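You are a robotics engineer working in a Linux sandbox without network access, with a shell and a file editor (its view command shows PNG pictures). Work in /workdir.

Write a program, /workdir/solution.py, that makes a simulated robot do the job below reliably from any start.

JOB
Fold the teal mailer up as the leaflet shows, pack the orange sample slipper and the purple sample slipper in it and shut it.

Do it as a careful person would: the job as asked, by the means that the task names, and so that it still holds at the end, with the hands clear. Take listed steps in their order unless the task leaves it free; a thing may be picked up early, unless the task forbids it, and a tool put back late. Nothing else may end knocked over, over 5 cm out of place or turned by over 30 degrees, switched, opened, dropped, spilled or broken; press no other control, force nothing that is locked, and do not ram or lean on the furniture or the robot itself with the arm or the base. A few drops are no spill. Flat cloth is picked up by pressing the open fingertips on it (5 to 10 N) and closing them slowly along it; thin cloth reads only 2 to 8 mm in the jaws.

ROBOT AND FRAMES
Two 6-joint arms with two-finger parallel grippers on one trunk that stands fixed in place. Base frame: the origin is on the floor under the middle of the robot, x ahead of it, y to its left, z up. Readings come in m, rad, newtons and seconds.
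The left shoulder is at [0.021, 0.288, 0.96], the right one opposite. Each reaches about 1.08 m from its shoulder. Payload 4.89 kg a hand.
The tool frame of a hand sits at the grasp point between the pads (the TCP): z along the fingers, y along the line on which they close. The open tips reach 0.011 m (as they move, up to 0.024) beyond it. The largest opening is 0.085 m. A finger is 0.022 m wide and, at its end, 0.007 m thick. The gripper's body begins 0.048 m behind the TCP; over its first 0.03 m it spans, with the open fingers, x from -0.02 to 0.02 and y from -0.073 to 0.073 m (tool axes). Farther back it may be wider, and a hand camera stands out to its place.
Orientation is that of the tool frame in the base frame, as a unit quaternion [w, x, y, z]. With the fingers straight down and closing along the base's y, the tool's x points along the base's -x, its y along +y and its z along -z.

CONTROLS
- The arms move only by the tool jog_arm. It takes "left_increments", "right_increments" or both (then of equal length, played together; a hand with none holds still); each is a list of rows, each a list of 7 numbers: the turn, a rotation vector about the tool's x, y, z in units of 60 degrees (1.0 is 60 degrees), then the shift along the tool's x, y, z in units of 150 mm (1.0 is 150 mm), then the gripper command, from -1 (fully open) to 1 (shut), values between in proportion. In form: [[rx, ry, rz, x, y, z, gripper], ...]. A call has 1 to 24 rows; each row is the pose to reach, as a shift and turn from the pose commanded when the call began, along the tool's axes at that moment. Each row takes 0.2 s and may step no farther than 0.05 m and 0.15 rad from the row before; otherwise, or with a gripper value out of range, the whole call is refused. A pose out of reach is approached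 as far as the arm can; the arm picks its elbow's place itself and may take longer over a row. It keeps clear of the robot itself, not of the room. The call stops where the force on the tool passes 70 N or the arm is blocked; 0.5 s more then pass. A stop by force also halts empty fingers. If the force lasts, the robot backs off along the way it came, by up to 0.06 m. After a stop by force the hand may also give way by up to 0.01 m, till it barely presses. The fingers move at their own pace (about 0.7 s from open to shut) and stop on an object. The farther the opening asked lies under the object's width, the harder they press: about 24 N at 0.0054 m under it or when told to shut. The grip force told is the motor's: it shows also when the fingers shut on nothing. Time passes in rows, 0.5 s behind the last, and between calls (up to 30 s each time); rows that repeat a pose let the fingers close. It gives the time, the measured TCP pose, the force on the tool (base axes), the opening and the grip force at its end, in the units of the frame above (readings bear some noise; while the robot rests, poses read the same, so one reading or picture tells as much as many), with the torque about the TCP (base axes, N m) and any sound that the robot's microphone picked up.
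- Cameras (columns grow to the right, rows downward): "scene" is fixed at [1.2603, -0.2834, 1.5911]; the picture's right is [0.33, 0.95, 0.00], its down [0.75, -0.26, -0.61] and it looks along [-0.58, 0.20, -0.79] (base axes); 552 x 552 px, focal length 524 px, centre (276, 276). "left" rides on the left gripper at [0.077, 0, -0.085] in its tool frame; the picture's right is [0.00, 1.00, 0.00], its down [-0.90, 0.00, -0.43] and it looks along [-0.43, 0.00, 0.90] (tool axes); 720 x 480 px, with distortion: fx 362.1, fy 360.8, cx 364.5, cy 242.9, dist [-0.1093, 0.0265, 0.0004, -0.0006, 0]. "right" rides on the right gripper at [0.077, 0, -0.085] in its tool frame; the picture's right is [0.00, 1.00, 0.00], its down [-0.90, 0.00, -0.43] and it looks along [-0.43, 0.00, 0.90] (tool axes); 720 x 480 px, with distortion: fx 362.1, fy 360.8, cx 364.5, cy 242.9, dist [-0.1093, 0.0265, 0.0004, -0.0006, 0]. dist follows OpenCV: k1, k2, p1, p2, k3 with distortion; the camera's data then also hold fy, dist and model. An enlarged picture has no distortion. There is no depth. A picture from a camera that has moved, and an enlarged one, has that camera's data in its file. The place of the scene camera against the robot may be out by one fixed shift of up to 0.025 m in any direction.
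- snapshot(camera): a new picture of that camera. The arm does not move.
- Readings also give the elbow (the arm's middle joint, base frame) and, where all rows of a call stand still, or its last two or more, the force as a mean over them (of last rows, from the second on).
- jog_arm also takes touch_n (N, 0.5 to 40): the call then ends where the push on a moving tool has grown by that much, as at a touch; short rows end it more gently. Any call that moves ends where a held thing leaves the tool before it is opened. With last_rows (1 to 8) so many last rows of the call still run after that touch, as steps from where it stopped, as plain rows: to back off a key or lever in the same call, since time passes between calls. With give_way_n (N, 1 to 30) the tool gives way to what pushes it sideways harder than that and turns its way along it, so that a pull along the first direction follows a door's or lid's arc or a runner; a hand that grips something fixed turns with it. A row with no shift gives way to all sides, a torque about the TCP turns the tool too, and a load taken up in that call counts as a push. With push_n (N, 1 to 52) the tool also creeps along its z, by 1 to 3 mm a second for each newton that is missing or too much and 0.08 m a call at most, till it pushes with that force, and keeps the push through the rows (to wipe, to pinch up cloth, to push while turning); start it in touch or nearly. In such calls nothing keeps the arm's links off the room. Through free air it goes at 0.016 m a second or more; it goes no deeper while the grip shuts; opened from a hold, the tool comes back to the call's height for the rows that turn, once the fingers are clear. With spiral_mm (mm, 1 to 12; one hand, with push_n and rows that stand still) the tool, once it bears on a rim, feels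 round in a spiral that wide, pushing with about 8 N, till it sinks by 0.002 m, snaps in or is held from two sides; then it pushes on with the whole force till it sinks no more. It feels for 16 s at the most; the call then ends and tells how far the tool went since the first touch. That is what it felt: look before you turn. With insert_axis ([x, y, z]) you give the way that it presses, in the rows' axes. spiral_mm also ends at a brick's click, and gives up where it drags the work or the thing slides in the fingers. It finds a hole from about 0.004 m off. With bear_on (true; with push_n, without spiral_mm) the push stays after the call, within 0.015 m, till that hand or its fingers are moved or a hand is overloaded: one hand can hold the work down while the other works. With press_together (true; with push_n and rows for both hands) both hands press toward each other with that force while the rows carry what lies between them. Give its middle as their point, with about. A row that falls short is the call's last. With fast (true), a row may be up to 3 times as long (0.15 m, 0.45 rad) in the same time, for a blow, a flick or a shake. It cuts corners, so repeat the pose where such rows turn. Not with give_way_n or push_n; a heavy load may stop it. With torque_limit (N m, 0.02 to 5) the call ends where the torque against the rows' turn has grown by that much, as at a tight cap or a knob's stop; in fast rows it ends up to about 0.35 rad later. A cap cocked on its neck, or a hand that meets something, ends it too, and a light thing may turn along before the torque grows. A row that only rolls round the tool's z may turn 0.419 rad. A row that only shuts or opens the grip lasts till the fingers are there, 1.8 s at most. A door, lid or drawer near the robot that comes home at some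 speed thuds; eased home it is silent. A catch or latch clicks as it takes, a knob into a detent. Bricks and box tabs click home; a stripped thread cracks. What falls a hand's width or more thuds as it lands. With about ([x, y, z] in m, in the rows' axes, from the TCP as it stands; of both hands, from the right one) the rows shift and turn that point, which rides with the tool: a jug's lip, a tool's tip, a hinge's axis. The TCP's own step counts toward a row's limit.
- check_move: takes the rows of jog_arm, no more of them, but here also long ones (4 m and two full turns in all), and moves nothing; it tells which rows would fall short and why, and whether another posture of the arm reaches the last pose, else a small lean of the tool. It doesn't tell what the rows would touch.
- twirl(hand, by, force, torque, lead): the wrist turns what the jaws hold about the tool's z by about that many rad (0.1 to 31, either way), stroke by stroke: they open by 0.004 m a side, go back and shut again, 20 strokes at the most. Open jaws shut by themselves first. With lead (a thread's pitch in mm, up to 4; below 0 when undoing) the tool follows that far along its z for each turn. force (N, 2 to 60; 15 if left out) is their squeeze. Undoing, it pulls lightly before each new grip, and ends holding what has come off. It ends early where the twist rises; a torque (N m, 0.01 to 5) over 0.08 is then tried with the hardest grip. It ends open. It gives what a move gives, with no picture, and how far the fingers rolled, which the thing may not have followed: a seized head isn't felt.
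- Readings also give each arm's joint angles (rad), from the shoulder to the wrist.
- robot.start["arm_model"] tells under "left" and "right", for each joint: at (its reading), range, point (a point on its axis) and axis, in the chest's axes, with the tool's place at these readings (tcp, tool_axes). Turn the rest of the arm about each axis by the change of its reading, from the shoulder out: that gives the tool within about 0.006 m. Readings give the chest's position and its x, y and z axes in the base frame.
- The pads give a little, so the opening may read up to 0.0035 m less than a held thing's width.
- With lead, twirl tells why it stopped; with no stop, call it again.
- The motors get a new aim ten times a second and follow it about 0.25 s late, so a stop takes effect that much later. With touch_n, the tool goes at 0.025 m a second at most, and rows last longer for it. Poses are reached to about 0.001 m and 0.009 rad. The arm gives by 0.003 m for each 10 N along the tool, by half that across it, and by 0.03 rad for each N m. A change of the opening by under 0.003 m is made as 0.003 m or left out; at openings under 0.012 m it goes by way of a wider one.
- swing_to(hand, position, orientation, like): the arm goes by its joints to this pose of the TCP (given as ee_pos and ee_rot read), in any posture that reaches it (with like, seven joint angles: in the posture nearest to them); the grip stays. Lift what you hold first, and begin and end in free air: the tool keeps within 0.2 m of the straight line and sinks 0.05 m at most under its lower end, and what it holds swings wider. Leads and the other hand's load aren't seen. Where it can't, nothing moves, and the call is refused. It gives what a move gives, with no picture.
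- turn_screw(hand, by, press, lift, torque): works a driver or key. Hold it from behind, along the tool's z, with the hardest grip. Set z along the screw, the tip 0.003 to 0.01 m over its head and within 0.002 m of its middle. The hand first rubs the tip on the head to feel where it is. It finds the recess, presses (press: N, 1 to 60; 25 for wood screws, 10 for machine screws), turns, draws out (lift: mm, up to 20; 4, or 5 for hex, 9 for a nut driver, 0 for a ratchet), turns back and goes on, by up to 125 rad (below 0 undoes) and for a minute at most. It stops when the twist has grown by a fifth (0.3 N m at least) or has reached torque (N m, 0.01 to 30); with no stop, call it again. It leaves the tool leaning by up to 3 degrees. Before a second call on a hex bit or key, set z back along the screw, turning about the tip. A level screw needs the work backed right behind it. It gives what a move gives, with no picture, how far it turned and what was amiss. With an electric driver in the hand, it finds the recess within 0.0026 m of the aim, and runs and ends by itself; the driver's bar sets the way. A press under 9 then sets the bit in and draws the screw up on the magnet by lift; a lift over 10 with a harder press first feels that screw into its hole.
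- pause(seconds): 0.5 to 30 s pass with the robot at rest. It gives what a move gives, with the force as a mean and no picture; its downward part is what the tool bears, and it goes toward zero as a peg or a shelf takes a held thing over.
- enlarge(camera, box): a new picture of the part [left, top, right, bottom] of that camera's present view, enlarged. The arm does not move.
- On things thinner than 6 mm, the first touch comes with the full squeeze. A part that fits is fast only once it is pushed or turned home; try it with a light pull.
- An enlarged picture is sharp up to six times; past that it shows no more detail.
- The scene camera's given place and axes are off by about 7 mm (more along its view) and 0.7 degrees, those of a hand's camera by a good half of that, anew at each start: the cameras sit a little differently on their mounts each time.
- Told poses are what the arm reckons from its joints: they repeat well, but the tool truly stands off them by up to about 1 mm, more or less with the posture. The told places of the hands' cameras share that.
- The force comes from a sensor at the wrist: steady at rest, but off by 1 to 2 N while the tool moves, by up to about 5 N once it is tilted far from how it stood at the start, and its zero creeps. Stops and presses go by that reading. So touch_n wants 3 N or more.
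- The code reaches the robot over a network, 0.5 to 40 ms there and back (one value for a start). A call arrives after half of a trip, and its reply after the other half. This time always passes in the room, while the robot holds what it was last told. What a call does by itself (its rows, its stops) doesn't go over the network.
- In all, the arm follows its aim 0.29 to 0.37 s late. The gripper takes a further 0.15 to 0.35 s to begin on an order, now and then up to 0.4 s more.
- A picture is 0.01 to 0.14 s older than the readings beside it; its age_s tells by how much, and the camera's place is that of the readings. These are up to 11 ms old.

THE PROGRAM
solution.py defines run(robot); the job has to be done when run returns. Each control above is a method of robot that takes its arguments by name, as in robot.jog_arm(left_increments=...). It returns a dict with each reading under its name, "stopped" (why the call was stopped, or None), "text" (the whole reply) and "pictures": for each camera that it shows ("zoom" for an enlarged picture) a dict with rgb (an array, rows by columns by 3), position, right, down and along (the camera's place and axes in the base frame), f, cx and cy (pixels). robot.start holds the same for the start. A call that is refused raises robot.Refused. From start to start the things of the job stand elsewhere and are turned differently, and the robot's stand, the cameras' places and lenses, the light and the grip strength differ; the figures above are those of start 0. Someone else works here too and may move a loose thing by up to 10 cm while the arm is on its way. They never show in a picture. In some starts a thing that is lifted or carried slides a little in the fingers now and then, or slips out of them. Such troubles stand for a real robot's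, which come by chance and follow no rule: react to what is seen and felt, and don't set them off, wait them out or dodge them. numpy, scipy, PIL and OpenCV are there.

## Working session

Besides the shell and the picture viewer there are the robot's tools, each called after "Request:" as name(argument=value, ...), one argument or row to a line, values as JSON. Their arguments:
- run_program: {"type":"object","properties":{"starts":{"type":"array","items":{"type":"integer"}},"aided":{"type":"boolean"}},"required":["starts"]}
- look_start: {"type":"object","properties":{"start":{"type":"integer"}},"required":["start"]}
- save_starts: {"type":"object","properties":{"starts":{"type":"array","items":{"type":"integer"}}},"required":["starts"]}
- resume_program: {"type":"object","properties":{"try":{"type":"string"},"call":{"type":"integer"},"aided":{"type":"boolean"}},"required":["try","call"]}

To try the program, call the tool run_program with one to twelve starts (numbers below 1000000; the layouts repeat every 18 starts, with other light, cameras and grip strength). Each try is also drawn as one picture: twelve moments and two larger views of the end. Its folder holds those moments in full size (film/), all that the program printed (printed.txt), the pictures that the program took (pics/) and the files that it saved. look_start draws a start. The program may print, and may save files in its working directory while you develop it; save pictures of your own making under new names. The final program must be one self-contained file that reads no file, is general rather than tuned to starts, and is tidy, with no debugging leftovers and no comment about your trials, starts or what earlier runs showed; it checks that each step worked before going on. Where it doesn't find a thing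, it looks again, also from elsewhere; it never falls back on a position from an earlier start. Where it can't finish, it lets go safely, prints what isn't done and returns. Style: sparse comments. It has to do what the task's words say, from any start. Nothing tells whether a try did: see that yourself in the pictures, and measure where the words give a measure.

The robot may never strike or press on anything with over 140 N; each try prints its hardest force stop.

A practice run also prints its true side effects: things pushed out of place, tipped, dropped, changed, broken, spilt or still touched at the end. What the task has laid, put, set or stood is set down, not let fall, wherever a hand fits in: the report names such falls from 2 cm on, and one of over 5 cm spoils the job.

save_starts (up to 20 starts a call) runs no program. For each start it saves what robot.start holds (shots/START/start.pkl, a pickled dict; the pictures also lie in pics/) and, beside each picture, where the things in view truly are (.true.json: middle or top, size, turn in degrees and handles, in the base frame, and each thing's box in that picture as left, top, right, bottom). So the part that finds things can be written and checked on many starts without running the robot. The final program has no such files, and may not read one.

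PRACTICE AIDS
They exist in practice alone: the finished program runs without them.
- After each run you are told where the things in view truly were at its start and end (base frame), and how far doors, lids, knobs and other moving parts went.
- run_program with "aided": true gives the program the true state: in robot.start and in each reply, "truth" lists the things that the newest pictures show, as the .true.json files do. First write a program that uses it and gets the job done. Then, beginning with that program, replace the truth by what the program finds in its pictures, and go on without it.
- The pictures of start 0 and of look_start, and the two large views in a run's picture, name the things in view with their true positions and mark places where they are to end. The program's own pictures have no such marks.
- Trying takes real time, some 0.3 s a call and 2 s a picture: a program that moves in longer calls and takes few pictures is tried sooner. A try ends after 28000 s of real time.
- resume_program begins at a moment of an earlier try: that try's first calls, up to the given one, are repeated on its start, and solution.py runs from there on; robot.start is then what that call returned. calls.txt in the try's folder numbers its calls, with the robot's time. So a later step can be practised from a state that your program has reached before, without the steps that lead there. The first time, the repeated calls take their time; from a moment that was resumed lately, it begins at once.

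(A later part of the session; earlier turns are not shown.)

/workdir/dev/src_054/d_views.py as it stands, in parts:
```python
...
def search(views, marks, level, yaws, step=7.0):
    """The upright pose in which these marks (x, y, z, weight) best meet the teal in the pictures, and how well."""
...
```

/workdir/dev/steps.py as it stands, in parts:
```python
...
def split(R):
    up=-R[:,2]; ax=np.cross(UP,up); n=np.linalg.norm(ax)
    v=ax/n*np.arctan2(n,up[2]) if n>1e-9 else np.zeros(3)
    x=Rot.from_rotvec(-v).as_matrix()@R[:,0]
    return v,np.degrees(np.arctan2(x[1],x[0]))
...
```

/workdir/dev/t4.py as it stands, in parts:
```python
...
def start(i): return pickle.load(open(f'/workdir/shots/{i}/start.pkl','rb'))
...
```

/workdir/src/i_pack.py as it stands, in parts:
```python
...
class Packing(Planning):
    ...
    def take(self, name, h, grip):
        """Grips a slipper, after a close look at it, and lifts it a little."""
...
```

```bash
cd /workdir && cat > dev/grips.py <<'EOF'
import glob,re,sys
for f in sorted(sum((glob.glob(f'/workdir/runs/0{r}_*/log.txt') for r in sys.argv[1:]),[]),key=lambda f:int(re.search(r'start(\d+)',f)[1])%18):
    s=int(re.search(r'start(\d+)',f)[1]); o=f'L{s%18} {f[14:17]}_{s}:'; on=False
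    for l in open(f):
        m=re.match(r'take (\w)\w+ (\w)\w+ \[(.*)\]',l)
        if m: g=[float(x) for x in m[3].split()]; o+=f' {m[1]}{"S" if g[6]>80 else "T" if g[6]>70 else ""}{max(abs(g[4]),abs(g[3])*(g[6]>80)):.0f}'; on=True
        m=re.search(r'^#\d+ take.* w(\d+) g(\d+)',l)
        if m and on: o+=f'g{m[2]}'; on=False
        if l.startswith('TROUBLE') and 'slipper' in l: o+='!SLIP'+re.search(r'row (\d+)',l)[1] if 'left the tool' in l else '!moved' if 'moved' in l else '!drop' if 'purpose' in l else '!'
    print(o[:200])
EOF
python3 dev/grips.py 51 54 56 57
```

```text
L0 056_36: o0g12 o25g14!SLIP23 o20g12!SLIP6 oS0g10 o20g11 pS20g8 p0g11!SLIP6 p0g12
L1 054_19: o0g13 oS0g11 oT22g13 p0g13
L1 057_37: o0g10 oS0g8 o15g10!drop o20!moved o20! o20!moved o20! o20! o20! o20! o20!moved o20! o20!moved o20! o20! o20! o20!
L2 051_20: p30 o0
L3 051_21: o0 p50!SLIP3 o0
L3 056_39: o15g9 o35g11 p48g9 p0!moved p0g9
L4 057_22: o0g14 o20g15!drop o20g14!drop! p20g15!drop!
L5 051_23: o0!moved o0!SLIP2 o0!SLIP2 o0!SLIP2 o0!SLIP2 o0!SLIP2 o0!SLIP2 o0!SLIP2 o0!SLIP2 o0!SLIP2 o0!SLIP2
L5 054_23: o0g12 oT22g11 pT50!!!!!!!!!!!
L5 056_41: o0g12 o20g13 pS38g6 p0g13
L6 051_24: o0 pS28!SLIP5 pS38!SLIP2 pS40 p20 o0!SLIP14 o0
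L6 056_42: o0g13 o20g14 pS38g18 p0g14
L7 056_25: o5!moved o5g12 o5g13 o5g11 o5g12 o5g12 o5g12 o5g12 o5g12 o10g12 o5g12 o5g12 o5g12 o5g11
L7 057_43: o5!moved o5g11 o15g11!drop o20! o20! o20! o20! o20!moved o20! o20! o20! o20! o20! o20! o20! o20!moved o20!moved o20!
L8 051_26: o0 p20!SLIP17!!!
L8 054_26: o0g10 o0g9 oT32!SLIP2 oT41g8 p0g9
L8 057_44: o0g13 o0g13 o15g13!SLIP9 o20g16!drop! p20g17!drop p20g14
L9 054_27: o0g11!SLIP3 oT22g14 p40g16 p0g12
L10 051_28: p20!SLIP2 p20!SLIP2 p20!SLIP2 pT22 o0
L10 054_28: oT22g13 p0g15
L10 057_46: o20g14!drop! p0g12 p25g13!drop!
L11 054_29: o0g14 oT22g18 p10g15!SLIP6 p0g14
L11 057_47: o0g8
L12 054_30: o0!moved o0g10 oT22! oT22!SLIP2 oT22!SLIP2 oT22g12 pT32g10 p0g11
L13 057_31: o0g10 o20g14!drop o20g13!drop o20!moved o20!moved o20!moved o20!moved o20!moved o20!moved o20!moved o20!moved o20!moved o20!moved o20!moved o20!moved o20!moved o20!moved
L14 057_32: o56g15 o20g12!drop! p15g12!drop!
L15 056_33: o0g8 o20g12 pS20g9 p0g13!SLIP12 p0g13
L16 054_34: o0g10
L16 056_52: o0g12 o25g14 p15g14
L17 056_35: o0g14 o20g15 p48g19 p0g15
```

```bash
cd /workdir && wc -l src/*.py && cat dev/build.py && cat dev/ed.py && cat dev/aided.py && cat dev/s_drop.py
```

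```text
   285 src/a_geometry.py
   225 src/b_motion.py
   177 src/c_paths.py
   151 src/d_views.py
   262 src/e_fit.py
   188 src/f_sight.py
   290 src/g_steps.py
   128 src/h_plan.py
   187 src/i_pack.py
   139 src/j_job.py
  2032 total
# build.py [dev]: solution.py = the parts in src/ joined, or the logging stub
import glob,re,sys
if sys.argv[1:]: s="import sys; sys.path.insert(0,'/workdir/dev')\nfrom %s import run\n"%('aided' if sys.argv[1]=='dev' else sys.argv[1])
else: s='\n\n\n'.join(re.sub(r'^from [a-j]_\w+ import \*\n','',open(f).read()).strip('\n') for f in sorted(glob.glob('/workdir/src/?_*.py')))+'\n'
open('/workdir/solution.py','w').write(s)
def sub(p,a,b):
    import glob
    p=glob.glob('/workdir/src/'+p+'_*.py')[0] if len(p)==1 else '/workdir/'+p
    s=open(p).read(); assert a in s,(p,a); open(p,'w').write(s.replace(a,b))
def swap(p,a,z,b):
    import glob
    p=glob.glob('/workdir/src/'+p+'_*.py')[0] if len(p)==1 else '/workdir/'+p
    s=open(p).read(); i=s.index(a); j=s.index(z,i+1) if z else len(s); open(p,'w').write(s[:i]+b+s[j:])
import sys,os,pickle,copy,traceback,time; sys.path.insert(0,'/workdir/dev')
from devtools import *
from j_job import *
import e_fit,f_sight
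cv2.setNumThreads(1)
SH={v:c for k,(v,c) in NAMES.items()}
def state(W): return copy.deepcopy(W.__dict__)
class Recorded(Logged):
    """keeps pictures, readings and truth as a dataset; the truth is only logged"""
    def __init__(s,robot):
        super().__init__(robot); s.shots=[]; s.k=0; s.lastpos={}; s.note(robot.start)
        s.dir='/workdir/data/'+os.path.basename(os.getcwd()); os.makedirs(s.dir,exist_ok=True); pickle.dump(dict(robot.start),open(s.dir+'/start.pkl','wb'))
    def note(s,r):
        super().note(r)
        for n,t in s.fresh.items():
            if 'teal mailer ' not in n:
                c=np.r_[np.array(t.get('centre',t.get('top')))*1000,t.get('yaw') or 0]
                if n in s.lastpos and length((c-s.lastpos[n])[:3])>8: log('   MOVED',n,s.lastpos[n],'->',c,'tilt',t.get('tilt'))
                s.lastpos[n]=c
    def call(s,name,**k):
        r=super().call(name,**k)
        if name in('snapshot','enlarge'):
            p=dict(next(iter(r['pictures'].values()))); p['rgb']=cv2.imencode('.jpg',p['rgb'],[cv2.IMWRITE_JPEG_QUALITY,95,cv2.IMWRITE_JPEG_SAMPLING_FACTOR,cv2.IMWRITE_JPEG_SAMPLING_FACTOR_444])[1].tobytes()
            s.shots.append({'n':s.n,'name':name,'camera':k['camera'],'picture':p,'reading':{a:b for a,b in s.reading.items() if a not in('pictures','text','truth','arm_model')},'truth':s.fresh})
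        return r
    def true_now(s):
        T={}
        for shot in s.shots[-3:]: T.update(shot['truth'])
        return T
    def report(s,kind):
        T,W=s.true_now(),s.world; B=true_box(T); o=f'{kind}{s.k} ({W.box[0,3]:.0f},{W.box[1,3]:.0f},{W.box[2,3]:.1f},{yaw_of(W.box):.0f})'
        if B is not None: d=np.linalg.inv(B)@W.box; o+=f' err {d[:2,3]} {yaw_of(d):.1f}'
        if FITS: o+=f' sup {FITS[-1][0]:.2f}/{FITS[-1][1]}'+(f' x{len(FITS)}' if len(FITS)>1 else '')
        for k,(v,c) in NAMES.items():
            t=T.get('teal mailer '+k,s.seen.get('teal mailer '+k,{})).get('now',W.folds[v])
            if max(abs(W.folds[v]),abs(t))>2.5: o+=f' {c}:{W.folds[v]:.0f}'+(f'/{t:.0f}' if abs(t-W.folds[v])>2.5 else '')
        for c in SLIPPERS:
            t=T.get(c+' sample slipper')
            if c not in W.slippers: o+=f' NO {c}'
            elif t: d=np.linalg.inv(true_slipper(t))@W.slippers[c]; o+=f' {c[0]}{d[:3,3].round()}{yaw_of(d):.0f}' if apart(d,np.eye(4))>9 else ''
        log(o)
    def mark(s,kind,before):
        pickle.dump({'kind':kind,'shots':s.shots,'before':before,'after':state(s.world),'seats':{k:c.seat for k,c in s.cameras.items()},'n':s.n,'aim':dict(s.aim),
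            'job':{k:getattr(s,k) for k in ('todo','place','first_place','last_seen')}},open(f'{s.dir}/{s.k}.pkl','wb')); s.shots=[]; s.k+=1; FITS.clear()
FITS=[]
_refine=MailerFit.refine
def refine(self,*a,**k):
    _refine(self,*a,**k); FITS.append((self.support,self.seen.sum(),self.box)); return self
MailerFit.refine=refine
_track=f_sight.track_mailer
def track(*a):
    f=_track(*a); FITS.append((f.support,f.seen.sum(),f.box)); FITS.pop(0); return f
f_sight.track_mailer=track
class Watched(Recorded,Job):
    def survey(s,*a):
        try: super().survey(*a)
        finally:
            s.report('SURVEY')
            if 'mailer leaflet' in s.seen and s.world.leaflet is not None: log('leaflet err',round(apart(true_leaflet(s.seen['mailer leaflet']),s.world.leaflet)),'corner',s.world.corner[:2,3],round(yaw_of(s.world.corner)))
            s.mark('survey',None)
    def look(s):
        before=state(s.world)
        try: super().look()
        finally: s.report('LOOK'); s.mark('look',before)
    def confirm(s):
        before=state(s.world)
        try: super().confirm()
        finally:
            B=true_box(s.true_now()); log(f'confirm{s.k} sup {FITS[-1][0]:.2f}/{FITS[-1][1]} apart {apart(FITS[-1][2],before["box"]):.1f}',*([] if B is None else [f'true {apart(B,before["box"]):.1f}'])); s.mark('confirm',before)
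    def take(s,name,h,grip):
        before=state(s.world); log('take',name,h,grip)
        try: super().take(name,h,grip)
        finally: s.report('take'); s.mark('take',before)
    def set_down(s,h,level):
        for n in SLIPPERS:
            t=s.fresh.get(n+' sample slipper')
            if t and n not in s.world.slippers: log('bring true grip',carried(np.linalg.inv(true_slipper(t)),s.aim[h])[[0,1,2,5]],t['tilt'])
        super().set_down(h,level)
    def attempt(s,what,action):
        def logged():
            if what!='looking': log('STEP',what,'at call',s.n)
            try: action()
            except Exception as e: log('TROUBLE',what,repr(e),*[f.name for f in traceback.extract_tb(e.__traceback__)[2:]]); raise
        return super().attempt(what,logged)
def run(robot,cls=Watched):
    b=cls(robot)
    try: u=b.work(); log('UNDONE' if u else 'DONE',u[:1],f'cpu {time.process_time():.0f}'); print(u[:1] or 'done')
    except Exception as e: log('FAILED',traceback.format_exc()); print('failed',repr(e))
from aided import *
class T(Watched):
    left={'orange':3,'purple':3}; leg=None; rng=np.random.default_rng(os.getpid())
    def move_slipper(s,name,h,grip,goal,legs):
        s.leg=legs[1] if len(legs[1])>3 and s.left[name] else None; s.name,s.grip=name,grip
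        super().move_slipper(name,h,grip,goal,legs)
    def go(s,h,*path,**o):
        if path[0] is not s.leg: return super().go(h,*path,**o)
        s.left[s.name]-=1; R=s.rows({h:path[0]},25,7.5)[h]; L=carried(np.linalg.inv(s.world.box),R)
        c=L[:,:2]-31*np.c_[cos(L[:,5]-s.grip[5]),sin(L[:,5]-s.grip[5])]
        k=np.flatnonzero((L[:,2]>95)&(abs(c[:,0])<150)&(c[:,1]>-100)); k=s.rng.choice(k)
        log('DROP',s.name,'at',c[k]); R=R[:k+5].copy(); R[k:k+2,6]=50
        s.play({h:R},26,8,2,True); raise Trouble('dropped on purpose')
    def report(s,kind):
        super().report(kind)
        if kind=='LOOK' and s.world.folds['right wall']>80:
            for c in SLIPPERS:
                t=s.true_now().get(c+' sample slipper'); Bi=np.linalg.inv(s.world.box)
                if t:
                    p=apply(Bi,np.array(t['centre'])*1000); m=s.world.slippers.get(c)
                    if length(p)<260: log('  TRUE',c,p.round(),round(wrap(t['yaw']+90-yaw_of(s.world.box))),'tilt',t['tilt'],'seen',None if m is None else ((Bi@m)[:3,3].round()+[0,0,21],round(yaw_of(Bi@m))))
def run(robot):
    import aided; aided.run(robot,T)
```

```bash
cd /workdir && cat src/a_geometry.py src/b_motion.py
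```

```text
"""Folds the teal mailer, packs both slippers in it and shuts it. Lengths are in mm, angles in degrees."""
import contextlib
import copy
import itertools
import re

import cv2
import numpy as np
from scipy.spatial.distance import cdist
from scipy.spatial.transform import Rotation

UP = np.array([0.0, 0.0, 1.0])
HANDS = ("left", "right")
OTHER = {"left": "right", "right": "left"}
SIGN = {"left": -1, "right": 1}
SLIPPERS = ("orange", "purple")


class Trouble(Exception):
    """A step did not go as it should."""


def sin(a):
    return np.sin(np.radians(a))


def cos(a):
    return np.cos(np.radians(a))


def bearing(v):
    return np.degrees(np.arctan2(v[1], v[0]))


def wrap(a, period=360):
    return (a + period / 2) % period - period / 2


def length(v):
    return np.linalg.norm(v, axis=-1)


def unit(v):
    return v / np.maximum(length(v), 1e-9)[..., None]


def heading(a):
    return np.array([cos(a), sin(a), 0.0])


def turn(axis, a):
    return Rotation.from_rotvec(np.radians(a) * np.asarray(axis, float)).as_matrix()


def frame(origin, axes=np.eye(3)):
    T = np.eye(4)
    T[:3, :3], T[:3, 3] = axes, origin
    return T


def apply(T, points):
    return np.asarray(points, float) @ T[:3, :3].T + T[:3, 3]


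def placed(x, y, z, yaw):
    return frame([x, y, z], turn(UP, yaw))


def yaw_of(T):
    return bearing(T[:, 0])


def apart(A, B):
    """How far two level frames differ, with each degree counted as 2 mm."""
    return length((A - B)[:3, 3]) + 2 * abs(wrap(yaw_of(A) - yaw_of(B)))


def grid(*axes):
    return np.stack(np.meshgrid(*axes, indexing="ij"), -1)


# The mailer's own frame: x along its long side, y towards the lid, z up from the table.
CARD = 3.0
HALF_X, HALF_Y = 100.5, 67.6
WALL, EAR_X, WING_X, TUCK_Y = 64.7, 97.3, 89.5, 264.0
LID_Y = HALF_Y + WALL
SIDE, STRIP, INNER = 65.1, 6.9, 62.2


def blank():
    """Each panel of the flat blank: its parent, a point on its crease, the way it extends, its outline."""
    def band(x, y0, y1):
        return [(-x, y0), (x, y0), (x, y1), (-x, y1)]

    corner = [(61.3 + 22 * cos(a), 300 + 22 * sin(a)) for a in (0, 30, 60, 90)]
    tuck = [(83.3, TUCK_Y)] + corner
    panels = {
        "base": (None, None, None, band(HALF_X, -HALF_Y, HALF_Y)),
        "front": ("base", (0, -HALF_Y), 270, band(EAR_X, -LID_Y, -HALF_Y)),
        "back": ("base", (0, HALF_Y), 90, band(EAR_X, HALF_Y, LID_Y)),
        "lid": ("back", (0, LID_Y), 90, band(WING_X, LID_Y, TUCK_Y)),
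        "tuck": ("lid", (0, TUCK_Y), 90, tuck + [(-x, y) for x, y in tuck[::-1]]),
    }
    ear = [(EAR_X, 70.5), (157, 70.5), (160.5, 74), (160.5, 114.5), (134, 128), (EAR_X, 130.5)]
    wing = [(WING_X, 135.5), (100, 137.5), (112, 146), (122, 156), (133, 171), (144, 191), (144, 237.5),
            (WING_X, 256.5)]
    a, b, c = HALF_X + SIDE, HALF_X + SIDE + STRIP, HALF_X + SIDE + STRIP + INNER
    for sx, s in ((1, "right"), (-1, "left")):
        for name, parent, crease, outline in (
                ("front ear", "front", EAR_X, [(x, -y) for x, y in ear]),
                ("back ear", "back", EAR_X, ear),
                ("wing", "lid", WING_X, wing),
                ("wall", "base", HALF_X, [(HALF_X, -69), (a, -69), (a, 69), (HALF_X, 69)]),
                ("strip", s + " wall", a, [(a, -64.7), (b, -64.7), (b, 64.7), (a, 64.7)]),
                ("inner", s + " strip", b, [(b, -64.5), (c, -61.5), (c, 61.5), (b, 64.5)])):
            panels[f"{s} {name}"] = (parent, (sx * crease, 0), 90 - 90 * sx, [(sx * x, y) for x, y in outline])
    for name, (parent, crease, out, outline) in panels.items():
        outline = np.array(outline, float)
        if cv2.contourArea(outline.astype(np.float32), True) < 0:
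            outline = outline[::-1]
        panels[name] = (parent, crease, out, outline)
    return panels


PANELS = blank()


def panel_frames(folds):
    """Where each panel of the flat blank goes when the creases stand at these angles."""
    frames = {}
    for name, (parent, crease, out, _) in PANELS.items():
        if parent is None:
            frames[name] = np.eye(4)
            continue
        R, pivot = turn(heading(out - 90), folds.get(name, 0)), np.r_[crease, CARD / 2]
        frames[name] = frames[parent] @ frame(pivot - R @ pivot, R)
    return frames


def outside(outline, xy):
    """How far points lie outside a convex, anticlockwise outline."""
    edge = np.roll(outline, -1, 0) - outline
    normal = unit(np.c_[edge[:, 1], -edge[:, 0]])
    return (xy @ normal.T - (normal * outline).sum(1)).max(-1)


def card_distance(points, frames, skip=()):
    nearest = np.full(points.shape[:-1], np.inf)
    for name, T in frames.items():
        if name not in skip:
            p = (points - T[:3, 3]) @ T[:3, :3]
            along, across = outside(PANELS[name][3], p[..., :2]), np.abs(p[..., 2] - CARD / 2) - CARD / 2
            nearest = np.minimum(nearest, np.hypot(np.maximum(along, 0), np.maximum(across, 0)))
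    return nearest


def card_outline(folds):
    """Points along the edges of all panels."""
    edges = {name: np.linspace(outline, np.roll(outline, 1, 0), 2, endpoint=False).reshape(-1, 2)
             for name, (*_, outline) in PANELS.items()}
    return np.vstack([apply(T, np.c_[edges[name], np.zeros(len(edges[name]))])
                      for name, T in panel_frames(folds).items()])


# A hand's pose is six numbers and the opening: the fingertips' middle, the lean of the hand's
# body from upright along x and y, and the bearing of its camera side.
def pose(tip, camera, lean=0, towards=0, width=0):
    return np.r_[tip, lean * cos(towards), lean * sin(towards), camera, width]


def moved(p, shift=(0, 0, 0), width=None):
    p = np.array(p, float)
    p[..., :3] += shift
    if width is not None:
        p[..., 6] = width
    return p


def carried(T, p):
    """The same poses with the frame T, which stands level, applied to them."""
    p = np.array(p, float)
    p[..., :3] = apply(T, p[..., :3])
    p[..., 3:5] = p[..., 3:5] @ T[:2, :2].T
    p[..., 5] += yaw_of(T)
    return p


def tool_axes(p):
    p = np.asarray(p, float)
    c, s, o = cos(p[..., 5]), sin(p[..., 5]), np.zeros(p.shape[:-1])
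    upright = np.stack([np.stack([c, s, o], -1), np.stack([s, -c, o], -1), np.stack([o, o, o - 1], -1)], -1)
    lean = np.radians(np.stack([-p[..., 4], p[..., 3], o], -1))
    return Rotation.from_rotvec(lean.reshape(-1, 3)).as_matrix().reshape(upright.shape) @ upright


def backed(p, distance):
    return moved(p, -distance * tool_axes(p)[..., 2])


def pose_from_axes(tip, R, width):
    up = -R[:, 2]
    lean, towards = np.degrees(np.arctan2(np.hypot(*up[:2]), up[2])), bearing(up)
    return pose(tip, bearing(turn(heading(towards + 90), -lean) @ R[:, 0]), lean, towards, width)


def finger_length(width):
    """How far the fingertips reach beyond the TCP; they swing forward as they close."""
    return np.sqrt(57.5 ** 2 - (width / 2 - 5.7) ** 2) - 33


def tcp_of(p):
    R = tool_axes(p)
    return p[..., :3] - R[..., 2] * finger_length(p[..., 6])[..., None], R


def resample(path, step=8.0, degrees=4.0):
    path = np.asarray(path, float)
    out = [path[:1]]
    for a, b in zip(path[:-1], path[1:]):
        n = int(np.ceil(max(length(b[:3] - a[:3]) / step, length(b[3:6] - a[3:6]) / degrees, 1)))
        out.append(a + (b - a) * (np.arange(1, n + 1) / n)[:, None])
    return np.concatenate(out)


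def hand_spheres(width):
    """Balls that cover a hand, in its tool frame: x, y, z, radius."""
    y, z, shut = width / 2, finger_length(width), 1 - width / 85
    knuckle = np.array([0, 62 - 7 * shut, -87 + 24 * shut, 10])
    elbow = np.array([0, y + 24, z - 51, 10])
    half = [elbow, knuckle, (elbow + knuckle) / 2, (0, 40, -80, 12)]
    for x in (-1, 1):
        half += [(7 * x, y + 3, z - 4, 4.3), (6 * x, y + 3.5, z - 11, 5.3), (4 * x, y + 6, z - 21, 8),
                 (4 * x, y + 6, z - 32, 8), (11 * x, y + 7, z - 44, 9), (11 * x, (y + 20) / 2, z / 2 - 61, 9)]
    half = np.array(half, float)
    body = [(0, 0, -96, 34), (0, 0, -122, 42), (0, 0, -150, 43), (0, 0, -178, 43), (0, 0, -208, 43),
            (0, 0, -242, 46), (0, 0, -270, 46), (80, 0, -100, 25), (52, 0, -112, 14), (-43, 0, -91, 19),
            (-43, 0, -112, 19)]
    return np.concatenate([half, half * [1, -1, 1, 1], body])


class Arm:
    """Closed-form kinematics of one arm, elbow up."""

    def __init__(self, model, chest):
        p = np.array(model["point"]) * 1000
        across = np.array(model["axis"][1])
        self.base = chest + p[0]
        self.shoulder_side, self.elbow_side, self.wrist_side = (p[[1, 3, 5]] - p[0]) @ across
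        flat = p - np.outer((p - p[0]) @ across, across)
        self.upper, self.fore = length(flat[3] - flat[1]), length(flat[4] - flat[3])
        self.link = np.array(model["axis"][5]) @ (p[6] - p[5]) * np.sign(model["axis"][0][2]) * -1
        self.hand = (np.array(model["tcp"]) * 1000 - p[5]) @ np.array(model["tool_axes"][2])
        self.load = np.zeros((0, 4))

    def solve(self, p):
        """The reach to spare, the wrist's roll and the balls that cover arm and hand at these poses."""
        p = np.atleast_2d(p)
        tcp, R = tcp_of(p)
        wrist = tcp - self.hand * R[..., 2]
        d = wrist - self.base
        a = np.arctan2(d[:, 1], d[:, 0]) - np.arcsin(np.clip(self.wrist_side / length(d[:, :2]), -1, 1))
        ahead, across = np.c_[np.cos(a), np.sin(a), 0 * a], np.c_[-np.sin(a), np.cos(a), 0 * a]
        link = unit(np.cross(R[..., 2], across))
        corner = wrist - self.link * link
        f, h = ((corner - self.base) * ahead).sum(1), corner[:, 2] - self.base[2]
        span = np.hypot(f, h)
        rise = np.arctan2(h, f) + np.arccos(np.clip(
            (self.upper ** 2 + span ** 2 - self.fore ** 2) / (2 * self.upper * span), -1, 1))
        elbow = self.base + self.upper * (ahead * np.cos(rise)[:, None] + UP * np.sin(rise)[:, None])
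        roll = np.degrees(np.arctan2((link * R[..., 1]).sum(1), -(link * R[..., 0]).sum(1)))
        shoulder, inner = across * self.shoulder_side, across * self.elbow_side
        end = corner - across * (self.wrist_side - self.elbow_side)
        links = [(self.base + shoulder * 1.1, elbow + shoulder * 1.1, 6, 62), (elbow + inner, end, 8, 52),
                 (end - shoulder * 0.1, corner, 3, 47), (corner - 15 * link, wrist, 3, 47),
                 (self.base + shoulder * 1.2, elbow + shoulder * 1.2, 2, 68)]
        balls = [np.c_[u + (v - u) * t, np.full(len(p), r)] for u, v, n, r in links for t in np.linspace(0, 1, n)]
        widths, index = np.unique(np.round(p[:, 6] / 3) * 3, return_inverse=True)
        hand = np.array([np.vstack([hand_spheres(min(w, 85)), self.load]) for w in widths])[index]
        hand[..., :3] = tcp[:, None] + hand[..., :3] @ R.transpose(0, 2, 1)
        beside = hand[..., :3] - (self.base + shoulder * 1.1)[:, None]
        along = unit(elbow - self.base)[:, None]
        beside -= along * (beside * along).sum(-1, keepdims=True).clip(0, self.upper)
        spare = np.minimum.reduce([self.upper + self.fore - span, span - 165, length(d[:, :2]) - 228,
                                   (length(beside) - hand[..., 3]).min(1) - 104])
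        return spare, roll, np.concatenate([hand, np.stack(balls, 1)], 1)
from a_geometry import *


SLIPPER_HALF = np.array([69.5, 27.5])
LEAFLET_WIDTH, LEAFLET_HEIGHT, LEAFLET_SLOPE = 420.0, 265.0, 62.0
TABLE_WIDTH = 770.0


def slipper_gap(T, points):
    p = np.abs((points - T[:3, 3]) @ T[:3, :3] - [0, 0, 21]) - [*SLIPPER_HALF - 12, 9]
    return length(p.clip(0)) - 12


def gap_between(balls, others):
    balls, others = balls.reshape(-1, 4), others.reshape(-1, 4)
    return (cdist(balls[:, :3], others[:, :3]) - others[:, 3] - balls[:, 3:]).min()


class World:
    """What is known of the table and the things on it. The leaflet's frame lies under its front edge."""

    def __init__(self):
        self.box, self.folds = np.eye(4), dict.fromkeys(PANELS, 0.0)
        self.leaflet, self.corner, self.slippers = None, None, {}

    @property
    def table(self):
        return self.box[2, 3]

    def packed(self, name):
        x, y, z = (np.linalg.inv(self.box) @ self.slippers[name])[:3, 3]
        return abs(x) < 35 and abs(y) < 50 and z < 20

    def move_box(self, box):
        for name in filter(self.packed, self.slippers):
            self.slippers[name] = box @ np.linalg.inv(self.box) @ self.slippers[name]
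        self.box = box

    def room_distance(self, points):
        p = apply(np.linalg.inv(self.leaflet), points)
        face = p[..., 2] * cos(LEAFLET_SLOPE) - p[..., 1] * sin(LEAFLET_SLOPE)
        leaflet = np.hypot(np.maximum(np.maximum(face, p[..., 2] - LEAFLET_HEIGHT), -p[..., 1]).clip(0),
                           (np.abs(p[..., 0]) - LEAFLET_WIDTH / 2).clip(0))
        wall = TABLE_WIDTH + 20 - apply(np.linalg.inv(self.corner), points)[..., 1]
        beam = np.hypot((points[..., 0] - 180).clip(0), (points[..., 2] - 810).clip(0))
        post = length(points[..., :2] - [20, 0]) - 35
        return np.minimum.reduce([leaflet, wall, beam, post])

    def slipper_distance(self, points, skip=()):
        return np.minimum.reduce([np.full(points.shape[:-1], 1e3)] + [
            slipper_gap(T, points) for name, T in self.slippers.items() if name not in skip])

    def things_distance(self, points, folds=None, skip=()):
        nearest = np.minimum(points[..., 2] - self.table, self.slipper_distance(points, skip))
        local = apply(np.linalg.inv(self.box), points)
        near = length(local - [0, 40, 0]) < 400
        if "box" not in skip:
            nearest[near] = np.minimum(nearest[near], card_distance(local[near], panel_frames(folds or self.folds), skip))
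        return nearest

    def support(self, points):
        """How far points lie inside the table's free edges."""
        return apply(np.linalg.inv(self.corner), points)[..., :2].min(-1)


class Motion:
    """Moves the hands. Poses are given in the base frame."""

    def __init__(self, robot):
        self.robot, self.reading, self.world = robot, robot.start, World()
        chest = np.array(robot.start["chest position"]) * 1000
        self.arms = {h: Arm(robot.start["arm_model"][h], chest) for h in HANDS}
        self.aim = {h: self.measured(h) for h in HANDS}
        self.random, self.clicks = np.random.default_rng(0), 0

    def call(self, name, **arguments):
        reply = getattr(self.robot, name)(**arguments)
        self.clicks += reply["text"].partition("heard")[2].count("click")
        if "left_ee_pos" in reply:
            self.reading = reply
        return reply

    def tool(self, h):
        w, x, y, z = self.reading[h + "_ee_rot"]
        return frame(np.array(self.reading[h + "_ee_pos"]) * 1000, Rotation.from_quat([x, y, z, w]).as_matrix())

    def width(self, h):
        return float(np.clip(self.reading[h + "_width"] * 1000, 0, 85))

    def holding(self, h):
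        return self.width(h) > self.aim[h][6] + 0.8 and self.reading[h + "_grasp_force"] > 2.5

    def measured(self, h):
        T, width = self.tool(h), self.width(h)
        return pose_from_axes(T[:3, 3] + T[:3, 2] * finger_length(width), T[:3, :3], width)

    def force(self, h):
        return np.array(self.reading.get(h + "_mean force", self.reading[h + "_ft_force"]))

    def rows(self, paths, step, degrees):
        """Cuts the hands' paths, which have as many poses each, into rows of like timing."""
        full = {}
        for h, path in paths.items():
            full[h] = np.vstack([self.aim[h], path])
            full[h][:, 5] = np.unwrap(full[h][:, 5], period=360)
        counts = 1
        for path in full.values():
            shift, turned = np.diff(tcp_of(path)[0], axis=0), np.diff(path[:, 3:6], axis=0)
            angle = length(turned[:, :2]) + np.abs(turned[:, 2])
            counts = np.maximum(counts, np.ceil(np.maximum(length(shift) / step, angle / degrees) - 1e-6))
        return {h: np.concatenate([a + (b - a) * (np.arange(1, n + 1) / n)[:, None]
                                   for a, b, n in zip(path[:-1], path[1:], counts)]) for h, path in full.items()}

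    def play(self, paths, step=40, degrees=7.5, rest=0, loose=False, **options):
        """Runs the paths and tells whether a touch ended them. With loose, what slides out of the fingers may go."""
        rows = {h: np.vstack([r] + [r[-1]] * rest) for h, r in self.rows(paths, step, degrees).items()}
        count = len(rows[next(iter(rows))])
        for first in range(0, count, 24):
            increments = {}
            for h in rows:
                part = rows[h][first:first + 24]
                (tcp, R), (tcp0, R0) = tcp_of(part), tcp_of(self.aim[h])
                increments[h + "_increments"] = np.c_[
                    Rotation.from_matrix(R0.T @ R).as_rotvec() / (np.pi / 3), (tcp - tcp0) @ R0 / 150,
                    np.clip(1 - 2 * part[:, 6] / 85, -1, 1)].tolist()
            reply = self.call("jog_arm", **increments, **options)
            self.aim.update({h: r[first:first + 24][-1] for h, r in rows.items()})
            why = reply["stopped"] or "out of reach" * ("out of reach" in reply["text"])
            if why:
                wanted = dict(self.aim)
                for h in HANDS:
                    self.adopt(h)
                if "as much as was asked" in why:
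                    return True
                if "left the tool" not in why or not (loose or any(map(self.holding, rows))):
                    raise Trouble(f"a move was stopped ({why})")
                done = first + int(re.search(r"\d+", why)[0])
                remaining = {h: rows[h][min(done, count - 1):] if h in rows else wanted[h][None] for h in HANDS}
                return self.play(remaining, step, degrees, 0, loose and count > 1, **options)
        return False

    def adopt(self, h):
        """Takes the place where the hand stands for the one that it was sent to."""
        p, width = self.measured(h), self.aim[h][6]
        self.aim[h] = moved(p, tool_axes(p)[:, 2] * (finger_length(width) - finger_length(p[6])), width)

    def go(self, h, *path, **options):
        return self.play({h: np.vstack(path)}, **options)

    def shift(self, h, by=(0, 0, 0), width=None, **options):
        return self.go(h, moved(self.aim[h], by, width), **options)

    def clearance(self, h, path, other=None, folds=None, skip=(), blunt=False):
        """For each pose: the least room left round the arm, in mm; negative if it cannot be taken."""
        spare, roll, balls = self.arms[h].solve(path)
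        centres, radii = balls[..., :3], balls[..., 3]
        theirs = self.arms[OTHER[h]].solve(self.aim[OTHER[h]] if other is None else other)[2][0]
        arms = (cdist(centres.reshape(-1, 3), theirs[:, :3]) - theirs[:, 3]).min(1).reshape(radii.shape)
        room = self.world.room_distance(centres) - radii
        things = self.world.things_distance(centres, folds, skip) - radii
        if blunt:
            things[radii < 8.5] += 15
        return np.minimum.reduce([room.min(1) - 10, things.min(1), (arms - radii).min(1) - 10, spare,
                                  (171 - np.abs(roll)) * 3])

    def ease(self, h, path, skip=()):
        """Like clearance, but without regard to the mailer and the other arm."""
        spare, roll, balls = self.arms[h].solve(path)
        centres = balls[..., :3]
        room = np.minimum(self.world.room_distance(centres) - 15, self.world.slipper_distance(centres, skip))
        return np.minimum.reduce([(room - balls[..., 3]).min(1), spare - 8, (166 - np.abs(roll)) * 3])

    def slack(self, h, way, margin, **options):
        """By how much a way keeps more than this margin of room round the arm. Less will do near its ends."""
        dense = resample(np.c_[way[:, :5], np.unwrap(way[:, 5], period=360), way[:, 6]], 12, 6)
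        if np.abs(self.arms[h].solve(dense)[1]).max() > 174:
            return -np.inf
        gone, room = np.r_[0, np.cumsum(length(np.diff(dense[:, :6], axis=0)))], self.clearance(h, dense, **options)
        return (room - np.minimum(room[0] + 0.15 * gone - 3, room[-1] + 0.15 * (gone[-1] - gone) - 3).clip(None, margin)).min()

    def route(self, h, goal, skip=(), margin=22):
        """Finds a way through free air: back out, cross over at some height, and go in."""
        start = self.aim[h]
        if self.clearance(h, goal, skip=skip)[0] < -6:
            raise Trouble(f"the {h} hand has no room at its goal")

        def legs(p, height, along_tool, out):
            way = -tool_axes(p)[:, 2] if along_tool else UP
            rise = max(self.world.table + height - p[2], 0)
            first = moved(p, way * min(rise / way[2], out))
            return [first, moved(first, UP * max(self.world.table + height - first[2], 0))]

        def candidates():
            for height in (0, 45, 100, 160, 230, 300):
                for a, b in ((0, 0), (1, 1), (0, 1), (1, 0))[:4 if height else 1]:
                    yield legs(start, height, a, 90), legs(goal, height, b, 90), None
            for _ in range(150):
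                height, a, b = self.random.uniform(20, 330), *self.random.integers(0, 2, 2)
                first, last = (legs(p, height, k, self.random.uniform(20, 150)) for p, k in ((start, a), (goal, b)))
                for leg in (first, last):
                    leg[1] = moved(leg[1], np.r_[self.random.normal(0, 50, 2), 0])
                yield first, last, np.r_[self.random.normal(0, 80, 2), self.random.uniform(0, 60)]

        best, near = (-np.inf, None), wrap(goal[5] - start[5])
        for first, last, detour in candidates():
            for turned in (near, near - 360 * np.sign(near)):
                tail = np.vstack([last[::-1], goal])
                tail[:, 5] = start[5] + turned
                middle = (first[1] + tail[0]) / 2
                if detour is not None:
                    middle = moved(middle, detour) * [1, 1, 1, 0.3, 0.3, 1, 1]
                way = resample(np.vstack([start, *first, middle, tail]), 1e9, 90)
                best = max(best, (self.slack(h, way, margin, skip=skip), way), key=lambda found: found[0])
            if best[0] >= 0:
                break
        if best[0] < -margin / 2:
            raise Trouble(f"no free way for the {h} hand")
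        way = best[1]
        return way[np.r_[True, length(np.diff(way, axis=0)) > 1e-6]]

    def travel(self, h, goal, skip=()):
        self.go(h, self.route(h, goal, skip), rest=1)
        if length(tcp_of(self.measured(h))[0] - tcp_of(self.aim[h])[0]) > 3:
            self.adopt(h)
            self.go(h, goal, step=10, rest=1)
```

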